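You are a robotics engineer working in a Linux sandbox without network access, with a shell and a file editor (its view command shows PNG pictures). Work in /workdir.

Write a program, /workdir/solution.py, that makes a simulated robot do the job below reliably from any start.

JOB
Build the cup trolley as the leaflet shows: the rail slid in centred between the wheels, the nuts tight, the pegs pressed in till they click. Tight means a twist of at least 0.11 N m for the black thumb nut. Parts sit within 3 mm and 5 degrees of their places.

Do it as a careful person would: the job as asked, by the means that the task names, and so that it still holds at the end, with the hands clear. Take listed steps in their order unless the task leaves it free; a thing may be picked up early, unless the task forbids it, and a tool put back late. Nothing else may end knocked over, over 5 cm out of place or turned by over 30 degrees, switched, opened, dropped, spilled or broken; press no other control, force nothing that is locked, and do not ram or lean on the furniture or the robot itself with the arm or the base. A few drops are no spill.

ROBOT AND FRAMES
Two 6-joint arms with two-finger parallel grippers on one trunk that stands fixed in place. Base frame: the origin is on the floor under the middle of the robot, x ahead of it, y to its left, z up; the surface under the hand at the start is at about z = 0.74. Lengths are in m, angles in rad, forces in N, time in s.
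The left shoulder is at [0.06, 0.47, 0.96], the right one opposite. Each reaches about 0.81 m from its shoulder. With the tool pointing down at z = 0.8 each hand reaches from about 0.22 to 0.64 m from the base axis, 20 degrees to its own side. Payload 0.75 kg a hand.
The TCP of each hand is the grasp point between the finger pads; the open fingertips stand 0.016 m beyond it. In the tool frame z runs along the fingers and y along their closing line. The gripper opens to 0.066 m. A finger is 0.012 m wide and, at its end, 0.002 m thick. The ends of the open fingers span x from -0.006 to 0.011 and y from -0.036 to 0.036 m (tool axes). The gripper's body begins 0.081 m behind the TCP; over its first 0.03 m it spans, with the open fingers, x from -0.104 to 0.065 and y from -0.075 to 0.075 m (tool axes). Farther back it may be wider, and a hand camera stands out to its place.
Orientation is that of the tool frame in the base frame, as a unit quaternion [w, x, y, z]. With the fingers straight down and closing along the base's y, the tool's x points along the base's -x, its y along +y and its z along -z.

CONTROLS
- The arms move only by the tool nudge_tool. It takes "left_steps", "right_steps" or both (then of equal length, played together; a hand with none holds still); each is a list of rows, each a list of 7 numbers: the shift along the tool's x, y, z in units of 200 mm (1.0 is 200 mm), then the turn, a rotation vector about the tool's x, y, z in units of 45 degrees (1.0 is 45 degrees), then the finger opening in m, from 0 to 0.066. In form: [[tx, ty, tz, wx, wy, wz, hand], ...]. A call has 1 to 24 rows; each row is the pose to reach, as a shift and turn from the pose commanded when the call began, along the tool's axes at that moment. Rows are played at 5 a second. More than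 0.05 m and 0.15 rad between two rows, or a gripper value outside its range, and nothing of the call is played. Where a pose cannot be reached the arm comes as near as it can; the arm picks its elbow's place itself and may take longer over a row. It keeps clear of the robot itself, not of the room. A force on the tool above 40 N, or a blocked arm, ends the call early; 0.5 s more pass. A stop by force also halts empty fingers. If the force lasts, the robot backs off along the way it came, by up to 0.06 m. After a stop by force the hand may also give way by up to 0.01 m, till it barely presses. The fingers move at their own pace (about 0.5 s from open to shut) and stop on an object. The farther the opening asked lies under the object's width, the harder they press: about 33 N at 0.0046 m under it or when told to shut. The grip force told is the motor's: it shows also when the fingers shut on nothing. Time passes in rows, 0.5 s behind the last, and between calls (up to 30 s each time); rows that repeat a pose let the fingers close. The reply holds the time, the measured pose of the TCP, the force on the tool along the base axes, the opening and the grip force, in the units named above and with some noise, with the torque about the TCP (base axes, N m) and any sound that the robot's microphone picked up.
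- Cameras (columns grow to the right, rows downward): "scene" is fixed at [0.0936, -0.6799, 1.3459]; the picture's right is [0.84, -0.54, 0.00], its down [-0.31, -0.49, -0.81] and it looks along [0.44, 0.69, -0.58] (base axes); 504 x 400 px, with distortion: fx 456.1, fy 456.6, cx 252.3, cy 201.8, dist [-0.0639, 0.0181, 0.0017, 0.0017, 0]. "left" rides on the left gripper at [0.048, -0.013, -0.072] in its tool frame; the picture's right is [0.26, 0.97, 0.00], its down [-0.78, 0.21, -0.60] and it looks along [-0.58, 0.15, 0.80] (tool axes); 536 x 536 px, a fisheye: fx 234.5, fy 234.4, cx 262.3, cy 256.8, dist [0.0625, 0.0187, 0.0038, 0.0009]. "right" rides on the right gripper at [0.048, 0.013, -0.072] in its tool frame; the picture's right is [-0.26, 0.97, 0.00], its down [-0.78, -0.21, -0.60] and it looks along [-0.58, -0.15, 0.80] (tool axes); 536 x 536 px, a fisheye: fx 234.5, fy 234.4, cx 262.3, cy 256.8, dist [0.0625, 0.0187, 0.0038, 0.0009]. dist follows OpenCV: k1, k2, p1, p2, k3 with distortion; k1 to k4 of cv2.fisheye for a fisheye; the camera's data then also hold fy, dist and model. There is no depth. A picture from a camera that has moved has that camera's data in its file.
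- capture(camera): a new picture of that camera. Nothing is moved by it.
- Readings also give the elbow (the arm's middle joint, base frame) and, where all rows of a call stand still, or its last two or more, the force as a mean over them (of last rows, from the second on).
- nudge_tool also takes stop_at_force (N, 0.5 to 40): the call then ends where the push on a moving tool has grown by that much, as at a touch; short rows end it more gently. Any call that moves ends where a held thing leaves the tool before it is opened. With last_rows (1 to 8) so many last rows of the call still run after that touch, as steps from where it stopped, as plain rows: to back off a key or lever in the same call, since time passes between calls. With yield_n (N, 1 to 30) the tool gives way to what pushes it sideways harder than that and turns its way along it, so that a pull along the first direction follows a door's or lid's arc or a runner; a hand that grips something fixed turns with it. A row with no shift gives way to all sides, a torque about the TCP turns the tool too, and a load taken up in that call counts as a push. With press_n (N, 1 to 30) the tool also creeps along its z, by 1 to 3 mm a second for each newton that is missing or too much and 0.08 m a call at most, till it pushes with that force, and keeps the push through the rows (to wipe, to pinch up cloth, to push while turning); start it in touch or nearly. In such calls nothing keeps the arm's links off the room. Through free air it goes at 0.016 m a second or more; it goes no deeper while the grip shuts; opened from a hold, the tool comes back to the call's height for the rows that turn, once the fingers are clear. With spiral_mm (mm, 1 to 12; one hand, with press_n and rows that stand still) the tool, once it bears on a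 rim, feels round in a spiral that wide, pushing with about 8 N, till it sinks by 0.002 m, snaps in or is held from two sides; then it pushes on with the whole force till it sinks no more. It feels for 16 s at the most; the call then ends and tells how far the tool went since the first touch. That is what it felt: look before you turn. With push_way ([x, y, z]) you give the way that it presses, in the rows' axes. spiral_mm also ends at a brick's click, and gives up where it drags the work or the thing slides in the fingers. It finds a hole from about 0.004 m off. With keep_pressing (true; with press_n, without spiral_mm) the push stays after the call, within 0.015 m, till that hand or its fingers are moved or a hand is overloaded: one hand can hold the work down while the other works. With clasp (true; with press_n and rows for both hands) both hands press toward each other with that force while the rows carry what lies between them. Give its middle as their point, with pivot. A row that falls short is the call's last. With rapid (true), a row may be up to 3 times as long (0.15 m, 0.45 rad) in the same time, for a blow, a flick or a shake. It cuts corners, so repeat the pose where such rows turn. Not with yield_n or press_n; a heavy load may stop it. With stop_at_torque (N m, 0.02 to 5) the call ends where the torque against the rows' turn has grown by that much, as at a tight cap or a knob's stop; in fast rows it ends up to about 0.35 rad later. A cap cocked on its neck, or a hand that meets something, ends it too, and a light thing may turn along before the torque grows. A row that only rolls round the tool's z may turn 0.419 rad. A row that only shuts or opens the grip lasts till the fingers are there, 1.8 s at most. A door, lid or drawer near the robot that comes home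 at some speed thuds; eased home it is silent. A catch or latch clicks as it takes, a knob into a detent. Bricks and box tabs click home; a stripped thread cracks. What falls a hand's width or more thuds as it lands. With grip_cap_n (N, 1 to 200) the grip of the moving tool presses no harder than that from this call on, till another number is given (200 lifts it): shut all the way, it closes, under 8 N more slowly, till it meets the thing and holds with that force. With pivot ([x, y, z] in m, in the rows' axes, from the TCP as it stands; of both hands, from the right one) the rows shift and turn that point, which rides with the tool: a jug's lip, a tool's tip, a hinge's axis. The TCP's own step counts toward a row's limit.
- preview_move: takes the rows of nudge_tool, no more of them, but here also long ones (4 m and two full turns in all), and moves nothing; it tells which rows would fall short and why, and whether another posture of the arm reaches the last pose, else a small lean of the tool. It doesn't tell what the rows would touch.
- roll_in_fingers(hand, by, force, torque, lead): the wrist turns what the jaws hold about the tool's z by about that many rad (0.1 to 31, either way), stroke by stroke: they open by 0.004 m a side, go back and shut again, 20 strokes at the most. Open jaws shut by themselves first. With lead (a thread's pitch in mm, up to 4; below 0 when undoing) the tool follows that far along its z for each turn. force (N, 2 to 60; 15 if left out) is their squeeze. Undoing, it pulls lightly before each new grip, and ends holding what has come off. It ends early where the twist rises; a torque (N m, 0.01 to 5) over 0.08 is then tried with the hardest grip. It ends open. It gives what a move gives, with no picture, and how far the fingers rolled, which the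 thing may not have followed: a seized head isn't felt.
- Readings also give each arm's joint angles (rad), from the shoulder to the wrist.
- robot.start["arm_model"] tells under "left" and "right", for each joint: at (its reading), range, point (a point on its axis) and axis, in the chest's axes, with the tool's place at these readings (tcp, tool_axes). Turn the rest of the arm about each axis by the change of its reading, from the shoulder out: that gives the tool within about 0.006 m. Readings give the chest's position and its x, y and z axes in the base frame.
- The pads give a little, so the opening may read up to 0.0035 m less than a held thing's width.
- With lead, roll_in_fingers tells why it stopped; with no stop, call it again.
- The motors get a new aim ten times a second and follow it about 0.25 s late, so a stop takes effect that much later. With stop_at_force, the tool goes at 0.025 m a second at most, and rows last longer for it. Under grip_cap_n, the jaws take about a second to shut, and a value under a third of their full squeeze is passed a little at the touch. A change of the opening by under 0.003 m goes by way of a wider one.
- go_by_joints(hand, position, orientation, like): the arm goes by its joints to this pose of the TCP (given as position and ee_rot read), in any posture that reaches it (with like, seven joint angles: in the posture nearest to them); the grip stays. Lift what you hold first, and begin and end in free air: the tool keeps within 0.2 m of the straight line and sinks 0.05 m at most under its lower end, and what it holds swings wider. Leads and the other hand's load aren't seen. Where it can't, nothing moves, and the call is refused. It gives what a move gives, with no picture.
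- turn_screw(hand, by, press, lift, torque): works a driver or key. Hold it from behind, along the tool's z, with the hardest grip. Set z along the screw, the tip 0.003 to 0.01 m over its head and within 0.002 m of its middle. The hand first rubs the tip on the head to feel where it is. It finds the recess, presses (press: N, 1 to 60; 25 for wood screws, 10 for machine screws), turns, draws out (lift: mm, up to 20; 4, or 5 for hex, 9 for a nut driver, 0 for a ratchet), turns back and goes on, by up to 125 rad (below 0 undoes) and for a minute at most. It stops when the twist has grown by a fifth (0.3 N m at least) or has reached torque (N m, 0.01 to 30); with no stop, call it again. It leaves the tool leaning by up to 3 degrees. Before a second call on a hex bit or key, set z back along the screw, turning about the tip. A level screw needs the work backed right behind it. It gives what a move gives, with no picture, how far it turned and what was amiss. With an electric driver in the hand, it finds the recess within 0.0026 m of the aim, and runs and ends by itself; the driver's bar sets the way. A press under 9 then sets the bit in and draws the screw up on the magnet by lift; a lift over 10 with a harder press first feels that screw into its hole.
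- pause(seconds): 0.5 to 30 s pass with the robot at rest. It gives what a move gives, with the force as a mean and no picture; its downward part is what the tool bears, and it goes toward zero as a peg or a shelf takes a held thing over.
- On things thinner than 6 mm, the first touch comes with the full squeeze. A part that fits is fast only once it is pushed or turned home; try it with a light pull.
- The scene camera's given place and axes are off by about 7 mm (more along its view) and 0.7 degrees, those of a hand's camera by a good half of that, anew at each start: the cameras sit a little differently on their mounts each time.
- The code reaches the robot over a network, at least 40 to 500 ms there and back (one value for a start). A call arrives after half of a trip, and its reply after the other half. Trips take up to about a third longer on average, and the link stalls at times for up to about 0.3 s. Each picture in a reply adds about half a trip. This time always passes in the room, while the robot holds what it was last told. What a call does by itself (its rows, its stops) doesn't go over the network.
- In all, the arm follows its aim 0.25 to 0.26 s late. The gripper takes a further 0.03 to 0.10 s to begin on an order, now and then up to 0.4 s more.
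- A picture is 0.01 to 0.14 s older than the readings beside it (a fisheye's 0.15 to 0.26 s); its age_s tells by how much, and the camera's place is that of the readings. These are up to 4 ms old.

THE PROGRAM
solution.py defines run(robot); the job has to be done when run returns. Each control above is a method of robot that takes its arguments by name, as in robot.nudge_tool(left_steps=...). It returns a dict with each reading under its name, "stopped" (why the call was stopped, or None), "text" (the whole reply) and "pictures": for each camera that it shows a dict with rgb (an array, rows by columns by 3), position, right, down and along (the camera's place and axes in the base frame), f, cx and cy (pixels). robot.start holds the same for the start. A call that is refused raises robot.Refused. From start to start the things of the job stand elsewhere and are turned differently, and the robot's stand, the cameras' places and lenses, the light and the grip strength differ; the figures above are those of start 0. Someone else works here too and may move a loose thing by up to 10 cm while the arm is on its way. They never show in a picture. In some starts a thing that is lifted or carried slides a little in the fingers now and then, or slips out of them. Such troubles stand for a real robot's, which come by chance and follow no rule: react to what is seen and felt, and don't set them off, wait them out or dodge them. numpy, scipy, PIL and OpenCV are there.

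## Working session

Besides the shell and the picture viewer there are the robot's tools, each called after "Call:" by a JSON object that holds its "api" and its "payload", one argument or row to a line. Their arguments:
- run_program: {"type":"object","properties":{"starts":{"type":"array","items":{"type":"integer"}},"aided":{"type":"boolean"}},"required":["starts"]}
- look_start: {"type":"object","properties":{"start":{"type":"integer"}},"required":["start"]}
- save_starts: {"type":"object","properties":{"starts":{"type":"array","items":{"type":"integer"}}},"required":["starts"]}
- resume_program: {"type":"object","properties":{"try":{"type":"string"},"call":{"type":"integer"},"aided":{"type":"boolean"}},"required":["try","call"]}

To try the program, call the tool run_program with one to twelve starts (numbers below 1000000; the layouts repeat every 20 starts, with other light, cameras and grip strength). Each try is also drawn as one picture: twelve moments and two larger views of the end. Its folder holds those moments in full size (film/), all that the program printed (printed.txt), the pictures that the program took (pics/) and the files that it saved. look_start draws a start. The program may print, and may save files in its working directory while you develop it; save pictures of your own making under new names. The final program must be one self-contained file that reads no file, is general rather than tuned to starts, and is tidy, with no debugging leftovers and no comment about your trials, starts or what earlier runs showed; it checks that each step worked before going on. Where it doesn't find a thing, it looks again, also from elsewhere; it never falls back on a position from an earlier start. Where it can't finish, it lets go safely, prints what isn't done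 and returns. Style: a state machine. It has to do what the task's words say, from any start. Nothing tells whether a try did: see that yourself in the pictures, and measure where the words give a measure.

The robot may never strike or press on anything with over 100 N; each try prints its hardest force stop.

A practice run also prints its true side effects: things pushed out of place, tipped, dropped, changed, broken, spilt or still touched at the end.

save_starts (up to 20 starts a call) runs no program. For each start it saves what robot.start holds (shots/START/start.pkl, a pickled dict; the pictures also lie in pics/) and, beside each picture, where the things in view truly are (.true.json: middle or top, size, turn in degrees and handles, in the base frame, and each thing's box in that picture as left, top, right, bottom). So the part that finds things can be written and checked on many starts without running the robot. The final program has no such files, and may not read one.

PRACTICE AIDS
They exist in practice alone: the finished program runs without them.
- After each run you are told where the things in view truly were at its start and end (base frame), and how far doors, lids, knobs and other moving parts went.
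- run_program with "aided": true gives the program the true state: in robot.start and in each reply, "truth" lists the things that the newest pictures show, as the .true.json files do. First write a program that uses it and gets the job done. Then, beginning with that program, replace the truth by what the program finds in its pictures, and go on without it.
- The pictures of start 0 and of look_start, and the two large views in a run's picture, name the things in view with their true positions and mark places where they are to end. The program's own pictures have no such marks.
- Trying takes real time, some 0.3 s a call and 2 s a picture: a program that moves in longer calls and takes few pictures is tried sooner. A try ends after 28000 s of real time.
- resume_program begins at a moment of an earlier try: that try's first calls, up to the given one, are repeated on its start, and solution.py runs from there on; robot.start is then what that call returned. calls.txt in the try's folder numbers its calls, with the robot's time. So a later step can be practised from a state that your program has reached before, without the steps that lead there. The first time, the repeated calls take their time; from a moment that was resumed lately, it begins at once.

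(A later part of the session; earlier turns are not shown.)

```bash
cd /workdir; cat src/hands.py src/plan.py
```

```text
from plan import *


# ---------------------------------------------------------------- looking, picking and putting

LOOKOUTS = [(0.36, 0.34, 0.97, 0, 20), (0.52, 0.29, 0.97, 5, 0), (0.50, 0.10, 0.97, 15, 35), (0.36, 0.07, 0.96, 5, 0)]
ASIDES = [(0, 0, 0, 0, 0), (-0.03, 0.06, 0.02, 0, -35), (0.03, -0.05, -0.03, 10, 25)]


class Trouble(Exception):
    """A step that didn't work out, but may be tried again."""


def lookout(hand, x, y, z, tilt=0, turn=0):
    p = (x, y * SIDE[hand], z)
    return pointing(p, bearing(hand, p) + turn * DEG * SIDE[hand], tilt * DEG)


class Hands:
    """What the robot can do with the parts on its table."""

    def __init__(self, robot):
        self.world = World()
        self.body = Body(robot, self.world)
        self.arms, self.ground = self.body.arms, None

    def things(self):
        return self.world.parts + ([self.ground] if self.ground else [])

    # -- moving about

    def travel(self, arm, T, opening=None):
        """Takes the hand over everything on the table to a pose."""
        points, margin, step = hand_points(max(arm.width, opening or 0)), 0.02, 0.035
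        if arm.held:
            points = np.vstack([points, apply(arm.grasp, underside(arm.held))])
            margin, step = (0.022, 0.03) if arm.held.kind in ROUND else (0.035, 0.02)
        way = way_over(arm.tool, T, arm.hand, points, self.things(), margin, step) if self.ground else line(arm.tool, T, 0.04)
        if opening is not None:
            arm.opening = opening
        if not self.body.follow(arm, way):
            raise Trouble("the arm was stopped on its way")

    def park(self, arm):
        T = lookout(arm.hand, 0.28, 0.42, 0.98)
        if norm(gap(arm.tool, T)[:3]) > 0.05:
            self.travel(arm, T)

    def use(self, hand):
        """Gives an arm the table to itself."""
        for arm in self.arms.values():
            if arm.hand != hand:
                self.park(arm)
        return self.arms[hand]

    # -- looking

    def look_round(self, aside):
        """Pictures of the whole table from both hands, with the marks of parts in them."""
        views = []
        for hand, order in (("right", 1), ("left", -1)):
            arm, seen = self.use(hand), []
            self.body.retrack(arm)
            for place in LOOKOUTS[::order]:
                self.travel(arm, lookout(hand, *np.add(place, aside)), OPEN)
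                seen.append(self.body.snap(arm))
            if not self.ground:
                arm.calibration.mount = fit_mount(seen, nominal_mount(hand))
            views += seen[::-order]
        for view in views:
            view.mask_hand(self.world.arms[view.hand].mount, OPEN)
            self.world.locate(view)
            view.colours, plan = colours(view)[0], Plan(view)
            view.marks = [Mark(view, kind, *found) for kind in LOOKS for found in plan.find(kind, LIKELY)]
        return views

    def look(self, arm, *loose, tipped=True):
        """Takes a picture and fits the map to it; loose parts may have shifted a little."""
        world, view = self.world, self.body.snap(arm)
        held = [arm.held] if arm.held else []
        for part in held:
            part.pose = view.tool @ arm.grasp
        for part in loose:
            world.add(part, (3 * MM, 3 * MM, 3 * DEG))
        world.solve([view], world.outlines(view, held), (9, 7, 5, 4, 3))
        for outline in world.outlines(view, held):
            if outline.part in loose and outline.support() < 0.6:
                outline.part.pose = outline.search(12 * MM, 14 * DEG * (outline.part.radius > 0.1))
                world.add(outline.part, (3 * MM, 3 * MM, 3 * DEG))
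                world.solve([view], world.outlines(view, held), (5, 4, 3))
        outlines = [outline for outline in world.outlines(view, held) if outline.support() > 0.35]
        world.solve([view], outlines, (3, 2, 2))
        world.commit()
        arm.calibration.slip = view.slip
        view.support = {outline.part: outline.support() for outline in outlines}
        if arm.held:
            self.see_held(arm, view, tipped)
        return view

    def see_held(self, arm, view, tipped):
        """Finds how the part lies in the fingers; a small one is taken to be upright unless it clearly isn't."""
        part, fits = arm.held, []
        pinch = view.tool @ frame((3.5 * MM, 0, (16 - GRIPS[part.kind][3]) * MM))
        steady, slipped = {"rail": ((0.02, 2, 0.7), (0.02, 10, 3)), "deck": ((1, 2, 2), (2, 10, 6)),
                           "peg": ((0.3, 3, 0.1), (2, 10, 0.1))}.get(
            part.kind, ((0.1, 0.1, 0.1), (2, 10, 0.1)))
        for shift, turn, reaches in (((2, 0.5, 1), steady, (7, 5, 4, 3, 2, 2)),
                                     ((4, 0.5, 4), slipped, (16, 12, 9, 7, 5, 4, 3, 2, 2))):
            part.pose = view.tool @ arm.grasp
            support = fit_alone(view, part, [], pinch, np.r_[np.array(shift) * MM, np.array(turn) * DEG], reaches)
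            fits.append((support - 0.2 * len(fits), support, part.pose))
            if support > 0.6 or not tipped:
                break
        _, view.held, part.pose = max(fits, key=lambda fit: fit[0])
        if view.held < 0.3 or not self.holds(arm, part.kind):
            raise Trouble(f"the {part.kind} isn't properly in the fingers")
        arm.grasp = inv(view.tool) @ part.pose

    # -- picking and putting

    @staticmethod
    def holds(arm, kind):
        return abs(arm.width - (GRIPS[kind][0] - 1) * MM) < 4 * MM

    def take_hold(self, part, move):
        """Closes the fingers on a part; gives the arm."""
        def grasp():
            return grasp_pose(part.kind, apply(part.pose, move.spot), move.heading + yaw_of(part.pose) - yaw, move.tilt)

        arm, body, yaw = self.use(move.hand), self.body, yaw_of(part.pose)
        body.retrack(arm)
        self.travel(arm, raised(grasp(), 0.04), opening_for(part.kind))
        view = self.look(arm, part)
        if view.support.get(part, 0) < 0.45:
            raise Trouble(f"the {part.kind} isn't where it was")
        body.follow(arm, line(arm.tool, raised(grasp(), 0.025)) + line(raised(grasp(), 0.025), grasp(), 0.007))
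        body.reach(arm, grasp(), 1.2 * MM, 2)
        body.grip(arm, 0, 2)
        self.look(arm, part)
        self.world.remove(part)
        arm.held, arm.grasp = part, inv(arm.tool) @ part.pose
        return arm

    def pick(self, part, move):
        arm = self.take_hold(part, move)
        self.body.go(arm, raised(arm.tool, 0.03 if part.kind in ROUND else 0.045), 0.008)
        return arm

    def let_go(self, arm, rise=0.04):
        """Opens the fingers and takes them straight up; gives the part."""
        part, arm.held = arm.held, None
        self.body.grip(arm, opening_for(part.kind), 2)
        self.body.go(arm, raised(arm.tool, rise), 0.012)
        return part

    def put(self, arm, place):
        """Sets the held part down on the table."""
        self.travel(arm, raised(place, 0.04) @ inv(arm.grasp))
        self.body.go(arm, raised(place, -0.5 * MM) @ inv(arm.grasp), 0.006, free=False)
        part, pose = arm.held, arm.tool @ arm.grasp
        part.pose = on_table(*pose[:2, 3], yaw_of(pose))
        self.world.add(self.let_go(arm))
        if self.look(arm, part).support.get(part, 0) < 0.45:
            raise Trouble(f"the {part.kind} isn't where it was put")

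    def shift(self, part, move):
        self.put(self.pick(part, move), move.goal)
from motion import *


# ---------------------------------------------------------------- where the hand may stand

REACH = 0.592
TILTS = np.array([0, 10, 18, 25, 31, 37, 43]) * DEG
HEADINGS = np.arange(24) * 15 * DEG
GRIPS = {  # in mm: width, room on each side, height of the pinch, its depth in the fingers, lowest place of the tips
    "plate": (9.7, 9, 25, 10, 14), "spacer": (16.6, 7, 5, 3.5, 1.5), "wheel": (36, 6, 8, 5, 1.5),
    "rail": (20, 7, 11, 8, 2), "deck": (39.4, 8, 18, 6, 11.5), "nut": (20, 7, 8.5, 5.5, 2),
    "pad": (55.6, 5.2, 10, 7, 2.5), "peg": (12, 4, 32, 8, 20)}


def opening_for(kind):
    return min(OPEN, (GRIPS[kind][0] + 2 * GRIPS[kind][1]) * MM)


def grasp_pose(kind, p, heading, tilt):
    """The tool's pose for pinching a part above the point p of its base."""
    _, _, height, depth, lowest = GRIPS[kind]
    height = max(height, lowest + 6 * np.sin(tilt) + depth * np.cos(tilt))
    across = 0 if kind == "nut" and tilt == 0 else 3.5
    return pointing(p + height * MM * UP, heading, tilt) @ frame(-MM * np.array([across, 0, 16 - depth]))


def hand_points(opening):
    """Points on the underside of the hand, in the tool's frame."""
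    cuts = np.array([(16, -5, 11, 0, 3), (0, -7, 13, 0, 10), (-20, -14, 17, 2, 19), (-40, -21, 25, 4, 25), (-60, -26, 28, 6, 25)])
    cuts = np.r_[cuts, (cuts[1:] + cuts[:-1]) / 2]
    finger = MM * np.array([(x, y, z) for z, x0, x1, y0, y1 in cuts for x in (x0, (x0 + x1) / 2, x1) for y in (y0, y1)])
    body = [(x, y, -81) for x in np.linspace(-104, 65, 15) for y in np.linspace(-75, 75, 13)]
    body += [(x, y, z) for x in (-104, 70) for y in np.linspace(-75, 75, 5) for z in (-115, -160)]
    body += [(x, y, -66) for x in (40, 52, 64) for y in (-24, -8, 8, 24)]
    return np.vstack(both_fingers(finger, opening) + [MM * np.array(body)])


def underside(part):
    """Points on the underside of a part, in its own frame."""
    P = np.c_[bench_grid((-0.12, -0.056), (0.121, 0.057), 8 * MM).reshape(-1, 2), np.zeros(31 * 15)]
    return P[part.shape.distance(P) < 4 * MM]


def clearances(P, things):
    """For each of several sets of points, how near it comes to each thing."""
    low, high = P.reshape(-1, 3).min(0)[:2], P.reshape(-1, 3).max(0)[:2]
    near = [thing for thing in things if not isinstance(thing, Part)
            or norm(thing.xy - np.clip(thing.xy, low, high)) < thing.radius + 0.02]
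    return np.array([thing.distance(P).min(-1) for thing in near])


def strain(hand, T):
    """How awkward a pose is for an arm; infinite if it is out of reach."""
    q, stretch = inverse(hand, T), norm(wrist(hand, T))
    if stretch > REACH or stretch < 0.2 or q[4] < 12 * DEG or q[4] > 105 * DEG or abs(q[5]) > 140 * DEG or q[2] > 2.6:
        return np.inf
    return 2 * ramp(stretch, 0.56, REACH) ** 2 + 0.25 * q[5] ** 2 + 0.5 * q[3] ** 2


def stance_costs(hand, kind, p, things, tilts=TILTS, headings=HEADINGS, opening=None):
    """The cost of pinching a part at p, for each tilt and heading of the tool."""
    points = hand_points(opening_for(kind) if opening is None else opening)
    poses = [grasp_pose(kind, p, heading, tilt) for tilt in tilts for heading in headings]
    costs = np.array([max(strain(hand, T), strain(hand, raised(T, 0.07))) for T in poses])
    costs += np.repeat(2.5 * (np.asarray(tilts) / (30 * DEG)) ** 2, len(headings))
    able = np.flatnonzero(np.isfinite(costs))
    if len(able):
        room = clearances(np.array([apply(poses[k], points) for k in able]), things)
        costs[able] += np.sum(4 * ramp(room, 12 * MM, 0) ** 2 + 30 * ramp(room, 1 * MM, -4 * MM), 0)
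    return costs.reshape(len(tilts), len(headings))


Move = namedtuple("Move", "cost hand spot tilt heading goal", defaults=[None] * 5)
ROUND = ("spacer", "wheel", "nut", "pad", "peg")


def holds(part):
    """Where a part may be pinched, and with which headings: the plate so that the fingers close toward its middle."""
    yaw = yaw_of(part.pose)
    if part.kind == "plate":
        return [(spot, yaw + np.arctan2(spot[1], spot[0]) + np.array([1, -1]) * np.pi / 2) for spot in STUDS]
    if part.kind == "rail":
        return [(np.array([-RAIL_GRIP, 0, 0]), np.array([yaw]))]
    return [(np.zeros(3), HEADINGS)]


def best_move(part, goal, things, tilts=TILTS):
    """The easiest way for one hand to pick a part up and take it to a pose."""
    best, others = Move(np.inf), [thing for thing in things if thing is not part]
    for hand in SIDE:
        for spot, headings in holds(part):
            start = stance_costs(hand, part.kind, apply(part.pose, spot), others, tilts, headings)
            for end in [goal, goal @ frame(R=rot_z(np.pi))][:1 + (part.kind in ("plate", "deck"))]:
                if start.min() >= best.cost:
                    break
                turn = yaw_of(end) - yaw_of(part.pose)
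                finish = stance_costs(hand, part.kind, apply(end, spot), others, tilts, headings + turn)
                costs = start + (finish.min(1, keepdims=True) if part.kind in ROUND else finish)
                i, j = np.unravel_index(costs.argmin(), costs.shape)
                if part.kind in ROUND:
                    end = end @ frame(R=rot_z(headings[finish[i].argmin()] - headings[j]))
                if costs[i, j] < best.cost:
                    best = Move(costs[i, j], hand, spot, tilts[i], headings[j], end)
    return best


def free_places(part, things, ground, reserved):
    """Poses on the table where a part would have room, away from reserved points."""
    xy = bench_grid((0.26, -0.36), (0.6, 0.33), 0.02).reshape(-1, 2)
    yaw = yaw_of(part.pose)
    P = at_height(xy, 0)[:, None] + underside(part)[::1 if part.kind in ROUND else 3] @ rot_z(yaw).T
    room = np.min([thing.distance(P).min(1) for thing in things if thing is not part], 0)
    room = np.minimum(room, ground.cells(ground.inside, P[..., :2]).min(1) - 0.01)
    if len(reserved):
        room = np.minimum(room, cKDTree(reserved[:, :2]).query(P[..., :2])[0].min(1) + 0.01)
    return [(on_table(*p, yaw), 4 * ramp(d, 0.04, 0.02)) for p, d in zip(xy, room) if d > 0.02]


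def best_stop(part, goal, things, ground, reserved, tilts=TILTS):
    """A move to a free place from which the part is easy to take on to its goal, and the cost of both moves."""
    hands = [hand for hand in SIDE if np.isfinite(stance_costs(hand, part.kind, goal[:3, 3], [ground], tilts).min())]
    offers = []
    for place, cost in free_places(part, things, ground, reserved):
        far = min((norm(place[:2, 3] - shoulder(hand)[:2]) for hand in hands), default=1)
        offers.append((cost + 8 * ramp(far, 0.52, 0.62) + 6 * norm(place[:2, 3] - part.xy), cost, place))
    best, tried, others = (np.inf, None), [], [thing for thing in things if thing is not part]
    for _, cost, place in sorted(offers, key=lambda offer: offer[0]):
        if len(tried) < (5 if best[1] else 25) and all(norm(place[:2, 3] - xy) > 0.035 for xy in tried):
            tried.append(place[:2, 3])
            first = best_move(part, place, things)
            if first.cost + cost < best[0]:
                cost += first.cost + best_move(Part(part.kind, place), goal, others, tilts).cost
                best = (cost, first) if cost < best[0] else best
    return best


def way_over(A, B, hand, points, things, margin, step):
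    """Poses from A to B: straight up, across as low as is safe, and straight down."""
    start, end = (inverse(hand, T)[5] for T in (A, B))
    middle = nudged(A, gap(A, B) / 2)
    if abs(wrapped(inverse(hand, middle)[5]) - (start + end) / 2) > np.pi / 2:
        middle = middle @ frame(R=rot_z(np.pi))
    across = [A] + line(A, middle, 0.02) + line(middle, B, 0.02)
    for height in np.arange(min(A[2, 3], B[2, 3]), TABLE + 0.3, 0.01):
        level = [raised(T, max(0, height - T[2, 3])) for T in across]
        P = np.array([apply(T, points) for T in level])
        if min(clearances(P, things).min(), P[..., 2].min() - TABLE) > margin:
            break
    way = [A]
    for T in (level[0], level[len(line(A, middle, 0.02))], level[-1], B):
        way += line(way[-1], T, step, 3.5 * step)
    return way[1:]


# ---------------------------------------------------------------- where the trolley is built

CHEST = 0.185
RAIL_GRIP, RAIL_START = 42 * MM, -0.197


def zone(pose, x0, x1, half):
    """Points on the table that fill a strip along a pose's x."""
    xy = bench_grid((x0, -half), (x1 + MM, half + MM), half / round(half / 0.008)).reshape(-1, 2)
    return apply(pose, np.c_[xy, np.zeros(len(xy))])


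def stand(station, margin):
    """The table under the finished trolley."""
    return np.vstack([zone(station, -0.076 - margin, 0.076 + margin, 0.05 + margin),
                      zone(station, -0.11 - margin, 0.11 + margin, 0.01 + margin)])


def lane(station, margin):
    """The table under the rail as it comes in."""
    return zone(station, RAIL_START - 0.11 - margin, -0.08, 0.02 + margin)


def in_the_way(station, parts, margin):
    """The parts that lie where the trolley is to stand, or would be left lying where the rail comes in."""
    near = [part for part in parts if part.kind not in ("plate", "peg") and norm(part.xy - station[:2, 3]) < 0.45]
    return [part for part in near if part.distance(stand(station, margin)).min() < 0
            or part.kind not in ("spacer", "wheel", "rail") and part.distance(lane(station, margin)).min() < 0]


def lean_costs(hand, P, margin, most):
    """What it costs to tilt the tool so far that it reaches points."""
    far = norm(P[:, :2] - shoulder(hand)[:2]) + margin
    lean = np.arcsin(ramp(far, 0.582, 0.782))
    return np.where(lean <= most, 0.6 * ramp(far, 0.555, 0.582) + 2 * (lean / (30 * DEG)) ** 2, np.inf)


def station_strain(station, margin):
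    """How hard the work is at a station: wheels and rail come from the right, nuts go on upright, pegs come from the left."""
    studs, around = apply(station, STUDS), apply(station, np.r_[PEG_HOLES, -PEG_HOLES])
    wheels = np.minimum(lean_costs("right", studs, margin, 34 * DEG), 3.5 + lean_costs("left", studs, margin, 30 * DEG))
    nuts = np.minimum(lean_costs("left", studs, margin, 0), 4 + lean_costs("right", studs, margin, 0))
    cost = 2 * wheels.sum() + nuts.sum() + lean_costs("left", around, margin, 25 * DEG).sum()
    if not np.isfinite(cost) or lane(station, margin)[:, 0].min() < CHEST + 2 * margin:
        return np.inf
    return cost + min(feed_strain(station, tilt, margin) for tilt in TILTS[:4])


def feed_strain(station, tilt, margin):
    """How hard it is for the right arm to bring the rail in with a tilt of the tool."""
    return 4 * (tilt / (30 * DEG)) ** 2 + max(
        strain("right", grasp_pose("rail", apply(station, (x, 0, 0.019)), yaw_of(station), tilt))
        for x in (RAIL_START - RAIL_GRIP, -0.08 + margin))


def choose_station(world, ground):
    """The place for the plate that makes the work easiest."""
    bother = {"holder": np.inf, "deck": 25, "rail": 25, "pad": 3, "nut": 3, "spacer": 3, "wheel": 3}
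    places = [on_table(x, y, yaw) for x in np.arange(0.30, 0.49, 0.01) for y in np.arange(-0.1, 0.19, 0.01)
              for yaw in np.arange(40, 151, 10) * DEG]
    best = (np.inf, None)
    for cost, place in sorted(((station_strain(place, 8 * MM), place) for place in places), key=lambda offer: offer[0]):
        inside = ground.cells(ground.inside, zone(place, -0.076, 0.076, 0.05)[:, :2]).min()
        cost += 6 * ramp(inside, 0.05, 0.015) ** 2
        if cost < best[0] and inside > 0.012:
            cost += sum(bother[part.kind] for part in in_the_way(place, world.parts, 14 * MM))
            cost += sum(3 * ramp(peg.distance(stand(place, 0)).min(), 0.05, 0.015) for peg in world.of_kind("peg"))
            best = min(best, (cost, place), key=lambda offer: offer[0])
    return best[1]
```

```bash
cd /workdir; cat src/world.py src/survey.py
```

```text
from kin import *


# ---------------------------------------------------------------- what is known of the table

SLIP = np.array([0.7 * MM] * 3 + [0.15 * DEG] * 3)
LOOSE = np.array([0.03, 0.03, 0.3])


class Part:
    """A thing of the kit, or several that are joined."""

    def __init__(self, kind, pose):
        self.kind, self.pose, self.shape = kind, pose, SHAPES[kind]
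        self.joined = []
        self.radius = 0.125 if kind in ("plate", "deck", "rail") else 0.06 if kind in ("holder", "peg") else 0.03

    @property
    def xy(self):
        return self.pose[:2, 3]

    def join(self, kind, place):
        self.joined.append((kind, place))
        self.shape = self.shape.joined(SHAPES[kind], place)

    def part_with(self, kind):
        """Takes the joined parts of a kind off again; gives their places."""
        joined, self.joined, self.shape = self.joined, [], SHAPES[self.kind]
        for other, place in joined:
            if other != kind:
                self.join(other, place)
        return [place for other, place in joined if other == kind]

    def state(self):
        return np.r_[self.xy, yaw_of(self.pose)]

    def distance(self, P):
        return self.shape.distance(apply(inv(self.pose), P))

    def covers(self, mark, view):
        """Whether a mark of a view lies on this part."""
        eye, spot = apply(inv(self.pose), [view.pose[:3, 3], mark.pose()[:3, 3] + mark.P[0, 2] * UP])
        return self.shape.hides((eye + (spot - eye) * eye[2] / (eye[2] - spot[2]))[None], eye, -3 * MM)[0]


class Outline:
    """The edge points of a part that a view shows."""

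    def __init__(self, view, part, others=(), spacing=2.5):
        self.view, self.part = view, part
        eye = view.pose[:3, 3]
        step = spacing * norm(part.pose[:3, 3] - eye) / view.focal[0]
        P, T = part.shape.contour(apply(inv(part.pose), eye), step)
        W = apply(part.pose, P)
        keep = view.shows(view.pixels(W))
        for other in others:
            if other is not part and keep.any() and self.may_hide(other, W[keep], eye):
                back = inv(other.pose)
                keep[keep] = ~other.shape.hides(apply(back, W[keep]), apply(back, eye), -0.5 * MM)
        self.P, self.T = P[keep], T[keep]

    @staticmethod
    def may_hide(other, W, eye):
        return norm(np.cross(unit(W - eye), other.pose[:3, 3] - eye)).min() < other.radius + 0.01

    def project(self):
        return self.view.project(inv(self.view.pose) @ self.part.pose, self.P, self.T)

    def measure(self, reach):
        """World points, their normals in the picture, the edges' offsets from them, and weights."""
        px, normal = self.project()
        offset, strength = self.view.edge_offsets(px, normal, reach)
        w = 4 * ramp(strength, 1.5, 9) / (1 + (3 * offset / reach) ** 2) ** 2 * min(1, np.sqrt(30 / len(px)))
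        return apply(self.part.pose, self.P), normal, offset, w

    def search(self, shift, turn):
        """The part's pose, within a shift and a turn on the table, that puts most points on edges."""
        view, pose, best = self.view, self.part.pose, (-1, None)
        side = np.linspace(-shift, shift, 21)
        shifts = np.stack(np.meshgrid(side, side, [0]), -1).reshape(-1, 1, 3)
        every = slice(None, None, 1 + len(self.P) // 120)
        for a in np.linspace(-turn, turn, 1 + 2 * int(turn / DEG)):
            seen = inv(view.pose) @ pose @ frame(R=rot_z(a))
            normal = view.project(seen, self.P[every], self.T[every])[1]
            px = view.lens(apply(seen, self.P[every]) + shifts @ view.pose[:3, :3])
            score = np.mean(np.sqrt(np.minimum(view.contrast(px, normal), 10)) * view.shows(px), 1)
            if score.max() > best[0]:
                best = (score.max(), nudged(pose, np.r_[shifts[score.argmax(), 0], 0, 0, a]))
        return best[1]

    def support(self):
        """The share of the points that lie on an edge."""
        if not len(self.P):
            return 0.0
        offset, strength = self.view.edge_offsets(*self.project(), 2)
        return float(np.mean(ramp(strength, 1.5, 4) * ramp(np.abs(offset), 1.4, 0.7)))


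def fit_alone(view, part, others, pivot, spread, reaches):
    """Fits one part's whole pose to a view; spread tells, in a frame on the part, how far it may have moved."""
    axes = block_diag(pivot[:3, :3], pivot[:3, :3])
    known = axes @ np.diag(np.asarray(spread, float) ** -2) @ axes.T
    start, fixed = pivot, inv(pivot) @ part.pose
    for reach in reaches:
        outline = Outline(view, part, others)
        if len(outline.P) < 8:
            return 0.0
        W, normal, offset, w = outline.measure(reach)
        g = view.pull(W, normal)
        J = np.c_[g, np.cross(W - pivot[:3, 3], g)]
        pivot = nudged(pivot, np.linalg.solve(known + J.T @ (w[:, None] * J), J.T @ (w * offset) - known @ gap(start, pivot)))
        part.pose = pivot @ fixed
    return Outline(view, part, others).support()


class Mark:
    """Where a view's colours showed a part."""

    def __init__(self, view, kind, score, pose):
        self.view, self.kind, self.score, self.part = view, kind, score, None
        size, height, turns = LOOKS[kind]
        self.P = MM * np.array([(x * size[0] / 3, 0, height) for x in ((-1, 1) if turns else (0,))])
        self.rays = unit(apply(inv(view.pose) @ pose, self.P))

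    def pose(self):
        """The part's place by the view's present pose."""
        eye, D = self.view.pose[:3, 3], self.rays @ self.view.pose[:3, :3].T
        W = eye + D * ((TABLE + self.P[0, 2] - eye[2]) / D[:, 2:])
        return on_table(*W.mean(0)[:2], np.arctan2(*(W[-1] - W[0])[1::-1]))

    def measure(self, reach):
        W, px = apply(self.part.pose, self.P), self.view.lens(self.rays)
        miss = min((px[::way] - self.view.pixels(W) for way in (1, -1)), key=np.linalg.norm)
        w = (0.1 if len(W) > 1 else 1.0) / (1 + (norm(miss) / reach) ** 2)
        return np.repeat(W, 2, 0), np.tile(np.eye(2), (len(W), 1)), miss.ravel(), np.repeat(w, 2)


class World:
    """The parts on the table and both arms' errors, estimated together from the pictures."""

    def __init__(self):
        self.arms = {hand: Calibration(hand) for hand in SIDE}
        self.parts = []
        self.cov = block_diag(*[arm.prior() for arm in self.arms.values()])
        self.mean, self.fitted = self.state(), None

    def state(self):
        return np.concatenate([arm.errors for arm in self.arms.values()] + [part.state() for part in self.parts])

    def slot(self, part):
        return 16 + 3 * self.parts.index(part) + np.arange(3)

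    def of_kind(self, kind):
        return [part for part in self.parts if part.kind == kind]

    def add(self, part, spread=LOOSE):
        """Puts a part on the map at its present pose, or anew if it is there already."""
        if part in self.parts:
            self.remove(part)
        self.parts.append(part)
        self.mean, self.cov = np.r_[self.mean, part.state()], block_diag(self.cov, np.diag(np.square(spread)))
        return part

    def remove(self, part):
        keep = np.delete(np.arange(len(self.mean)), self.slot(part))
        self.mean, self.cov = self.mean[keep], self.cov[np.ix_(keep, keep)]
        self.parts.remove(part)

    def locate(self, view):
        arm = self.arms[view.hand]
        view.tool = arm.tool(view.q, view.slip)
        view.pose = view.tool @ arm.mount

    def solve(self, views, clues, reaches):
        """Fits arms, parts and the views' own small errors to marks or outlines."""
        n, known = len(self.mean), np.linalg.inv(self.cov)
        prior = block_diag(known, *[np.diag(SLIP ** -2)] * len(views))
        joints = [jacobian(v.hand, v.q) @ self.arms[v.hand].effects(v.q) for v in views]
        for reach in reaches:
            drift = self.state() - self.mean
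            drift[18::3] = wrapped(drift[18::3])
            H, b = prior.copy(), -prior @ np.concatenate([drift] + [view.slip for view in views])
            for clue in clues:
                view, part, k = clue.view, clue.part, views.index(clue.view)
                W, normal, offset, w = clue.measure(reach)
                g = view.pull(W, normal)
                by_tool = -np.c_[g, np.cross(W - view.tool[:3, 3], g)]
                J = np.c_[by_tool @ joints[k], g[:, :2], np.cross(W - part.pose[:3, 3], g)[:, 2], by_tool]
                at = np.r_[8 * list(SIDE).index(view.hand) + np.arange(8), self.slot(part), n + 6 * k + np.arange(6)]
                H[np.ix_(at, at)] += J.T @ (w[:, None] * J)
                b[at] += J.T @ (w * offset)
            x = np.linalg.solve(H, b)
            for arm, step in zip(self.arms.values(), x[:16].reshape(2, 8)):
                arm.errors = arm.errors + step
            for part, step in zip(self.parts, x[16:n].reshape(-1, 3)):
                part.pose = nudged(part.pose, np.r_[step[:2], 0, 0, 0, step[2]])
            for view, step in zip(views, x[n:].reshape(-1, 6)):
                view.slip = view.slip + step
                self.locate(view)
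            self.fitted = H

    def commit(self):
        """Takes the last fit as what is known from now on."""
        n = len(self.mean)
        wander = np.r_[np.full(16, 0.01 * DEG), np.tile([0.05 * MM, 0.05 * MM, 0.03 * DEG], len(self.parts))]
        self.mean, self.cov = self.state(), np.linalg.inv(self.fitted)[:n, :n] + np.diag(wander ** 2)

    def outlines(self, view, held=()):
        """The outlines of all parts that a view shows well enough."""
        eye = view.pose[:3, 3]
        near = [part for part in self.parts if norm(part.pose[:3, 3] - eye) < 0.45]
        found = [Outline(view, part, self.parts + list(held)) for part in near]
        return [outline for outline in found if len(outline.P) >= 8]
from world import *


# ---------------------------------------------------------------- the first look round

SURE, LIKELY = 0.8, 0.62


def pair_up(world, marks, search, gate):
    """Gives each mark the part that it shows, after the common shift that explains most marks."""
    places = [mark.pose()[:2, 3] for mark in marks]
    offers = [(k, part, part.xy - places[k]) for k, mark in enumerate(marks) for part in world.of_kind(mark.kind)
              if norm(part.xy - places[k]) < search + 3 * gate]
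    best, chosen = -1, {}
    for anchor, _, shift in [o for o in offers if norm(o[2]) < search] + [(None, None, np.zeros(2))]:
        pairs, worth = {}, -(norm(shift) / max(search, MM)) ** 2 / 2
        for k, part, d in sorted(offers, key=lambda o: norm(o[2] - shift)):
            slack = gate * (2.5 if LOOKS[part.kind][2] else 1)
            slack += 0 if anchor is None else 0.08 * norm(places[k] - places[anchor])
            if norm(d - shift) < slack and k not in pairs and part not in pairs.values():
                pairs[k] = part
                worth += marks[k].score ** 3 * (1 - (norm(d - shift) / slack) ** 2 / 2)
        if worth > best:
            best, chosen = worth, pairs
    for k, mark in enumerate(marks):
        mark.part = chosen.get(k)


def map_marks(world, views, search):
    """Puts on the map whatever the views' colours show, one view after the other."""
    def fit(reaches):
        world.solve(views, [mark for view in views for mark in view.marks if mark.part], reaches)

    def adopt(view):
        for mark in view.marks:
            if mark.part is None and mark.score > SURE:
                mark.part = world.add(Part(mark.kind, mark.pose()), 3 * LOOSE)

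    for view in views:
        for mark in view.marks:
            mark.part = None
    for view in views:
        pair_up(world, [mark for mark in view.marks if mark.score > SURE - 0.1], search, 0.009)
        fit((20, 10, 5))
        pair_up(world, view.marks, 0, 0.009)
        adopt(view)
        fit((5, 3))
    for _ in range(2):
        for part in world.parts[::-1]:
            twins = [other for other in world.of_kind(part.kind) if other is not part]
            if any(norm(other.xy - part.xy) < 0.8 * MM * LOOKS[part.kind][0][1] for other in twins):
                world.remove(part)
        for view in views:
            pair_up(world, view.marks, 0, 0.009)
        fit((4, 3, 2))


def tape_line(views):
    """The yellow tape that marks off the other kit, as y at x = 0.45 and its slope."""
    xy = bench_grid((0.25, 0.2), (0.68, 0.6))
    seen, tape = np.zeros((2,) + xy.shape[:2])
    for view in views:
        px = view.pixels(at_height(xy, 0))
        seen += view.shows(px)
        tape += view.shows(px) * classes(view.sample(view.colours, px))["tape"]
    tape = cv2.blur(tape / np.maximum(seen, 1), (5, 1))
    lines = []
    for slope in np.arange(-0.3, 0.31, 0.02):
        steps = np.round(slope * (xy[:, 0, 0] - 0.45) / CELL).astype(int)
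        along = np.mean([np.roll(row, -step) for row, step in zip(tape, steps)], 0)
        lines.append((along.max(), xy[0, along.argmax(), 1], slope))
    strength, y, slope = max(lines)
    return (y, slope) if strength > 0.25 else (BENCH[1, 1], 0.0)


class Ground:
    """Where the table was seen bare, and how high what stands elsewhere may be."""

    def __init__(self, views):
        self.xy = bench_grid()
        votes = np.zeros(self.xy.shape[:2])
        for view in views:
            px = view.pixels(at_height(self.xy, 0))
            look = classes(view.sample(view.colours, px))
            near = norm(at_height(self.xy, 0) - view.pose[:3, 3]) < 0.55
            votes = np.maximum(votes, view.shows(px) * near * np.maximum(look["table"], look["tape"]))
        self.bare = cv2.medianBlur((votes > 0.6).astype(np.uint8), 3)
        self.tape = tape_line(views)

    def cells(self, image, xy):
        at = np.clip(np.round((xy - BENCH[0]) / CELL).astype(int), 0, np.array(image.shape) - 1)
        return image[at[..., 0], at[..., 1]]

    def bare_round(self, part):
        """The share of bare table round a part."""
        P = at_height(bench_grid(part.xy - 0.13, part.xy + 0.13, 3 * MM), 0)
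        return self.cells(self.bare, P[np.abs(part.distance(P) - 10 * MM) < 4 * MM][:, :2]).mean()

    def raise_walls(self, parts):
        """What is neither bare table nor a part, far back or beyond the tape, is taken to stand tall."""
        covered = np.min([part.distance(at_height(self.xy, 0)) for part in parts], 0) < 8 * MM
        self.table = cv2.morphologyEx(self.bare | covered, cv2.MORPH_CLOSE, np.ones((7, 7), np.uint8))
        self.inside = CELL * cv2.distanceTransform(np.uint8(self.table * (self.ours(self.xy) > 0)), cv2.DIST_L2, 5)
        back = (self.table == 0) & (self.xy[..., 0] > 0.56) & (self.ours(self.xy) > -0.1)
        run = np.zeros(back.shape, np.float32)
        for k in range(1, len(run)):
            run[k] = back[k] * (run[k - 1] + CELL)
        walls = np.maximum(np.minimum(2.5 * run, 0.22), 0.07 * (self.table == 0) * (self.ours(self.xy) < 0))
        self.walls = cv2.dilate(walls.astype(np.float32), np.ones((3, 11), np.uint8))

    def distance(self, P):
        """How far points lie over the leaflet and the other kit."""
        walls = self.cells(self.walls, P[..., :2])
        return np.where(walls > 0, P[..., 2] - TABLE - walls, np.inf)

    def ours(self, xy):
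        """How far points lie on this side of the tape."""
        return self.tape[0] + self.tape[1] * (xy[..., 0] - 0.45) - xy[..., 1]


def worth(part, views, outlines, known):
    """How sure it is that a part is what it seems; one that was known before may go by its outline alone."""
    scores = sorted(mark.score for view in views for mark in view.marks if mark.part is part)[::-1] + [0, 0]
    support = sorted(outline.support() for outline in outlines if outline.part is part)[::-1] + [0, 0]
    by_colour = (0.7 * scores[0] + 0.3 * scores[1]) * (0.5 + 0.3 * support[0] + 0.2 * support[1])
    return max(by_colour, 0.75 * support[1] * (part in known))


def sift(world, worths, wanted, trolley):
    """Keeps the surest parts of each kind, and none that lies within a larger one."""
    kept = []
    for kind in ("plate", "deck", "rail", "holder", "pad", "wheel", "nut", "spacer"):
        for part in sorted(world.of_kind(kind), key=worths.get, reverse=True):
            part.worth = worths[part]
            if part in trolley or (worths[part] > 0.5 and sum(other.kind == kind for other in kept) < wanted[kind]
                                   and all(other.distance(part.pose[:3, 3]) > 4 * MM for other in kept)):
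                kept.append(part)
            else:
                world.remove(part)


def find_pegs(world, views, count):
    """Puts on the map the pegs that stand in the holder."""
    pegs = [Part("peg", holder.pose @ frame((x, 0, 0))) for holder in world.of_kind("holder") for x in PEG_ROW]
    support = {peg: sorted(Outline(view, peg, pegs).support() for view in views)[-2] for peg in pegs}
    for peg in sorted(pegs, key=support.get, reverse=True)[:count]:
        world.add(peg, (2 * MM, 2 * MM, 0.1))


def survey(world, views, wanted, trolley):
    """Finds the loose parts, the trolley if it is begun, and the arms' errors in views from above; gives the ground."""
    for part in world.of_kind("peg"):
        world.remove(part)
    known = world.parts[:]
    for part in known:
        world.add(part, (5 * MM, 5 * MM, 5 * DEG))
    for view in views:
        view.marks = [mark for mark in view.marks if not any(part.covers(mark, view) for part in trolley)]
    map_marks(world, views, 0.01 if known else 0.07)
    ground = Ground(views)
    for part in world.parts[:]:
        if part not in known and (ground.ours(part.xy) < -15 * MM or ground.bare_round(part) < 0.6):
            world.remove(part)
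    for reaches in ((5, 4, 3), (3, 2, 2), (2, 2)):
        outlines = [outline for view in views for outline in world.outlines(view)]
        marks = [mark for view in views for mark in view.marks if mark.part in world.parts]
        world.solve(views, outlines + marks, reaches)
        if reaches[0] == 3:
            sift(world, {part: worth(part, views, outlines, known) for part in world.parts}, wanted, trolley)
    world.commit()
    ground.raise_walls(world.parts)
    find_pegs(world, views, wanted["peg"])
    return ground
```

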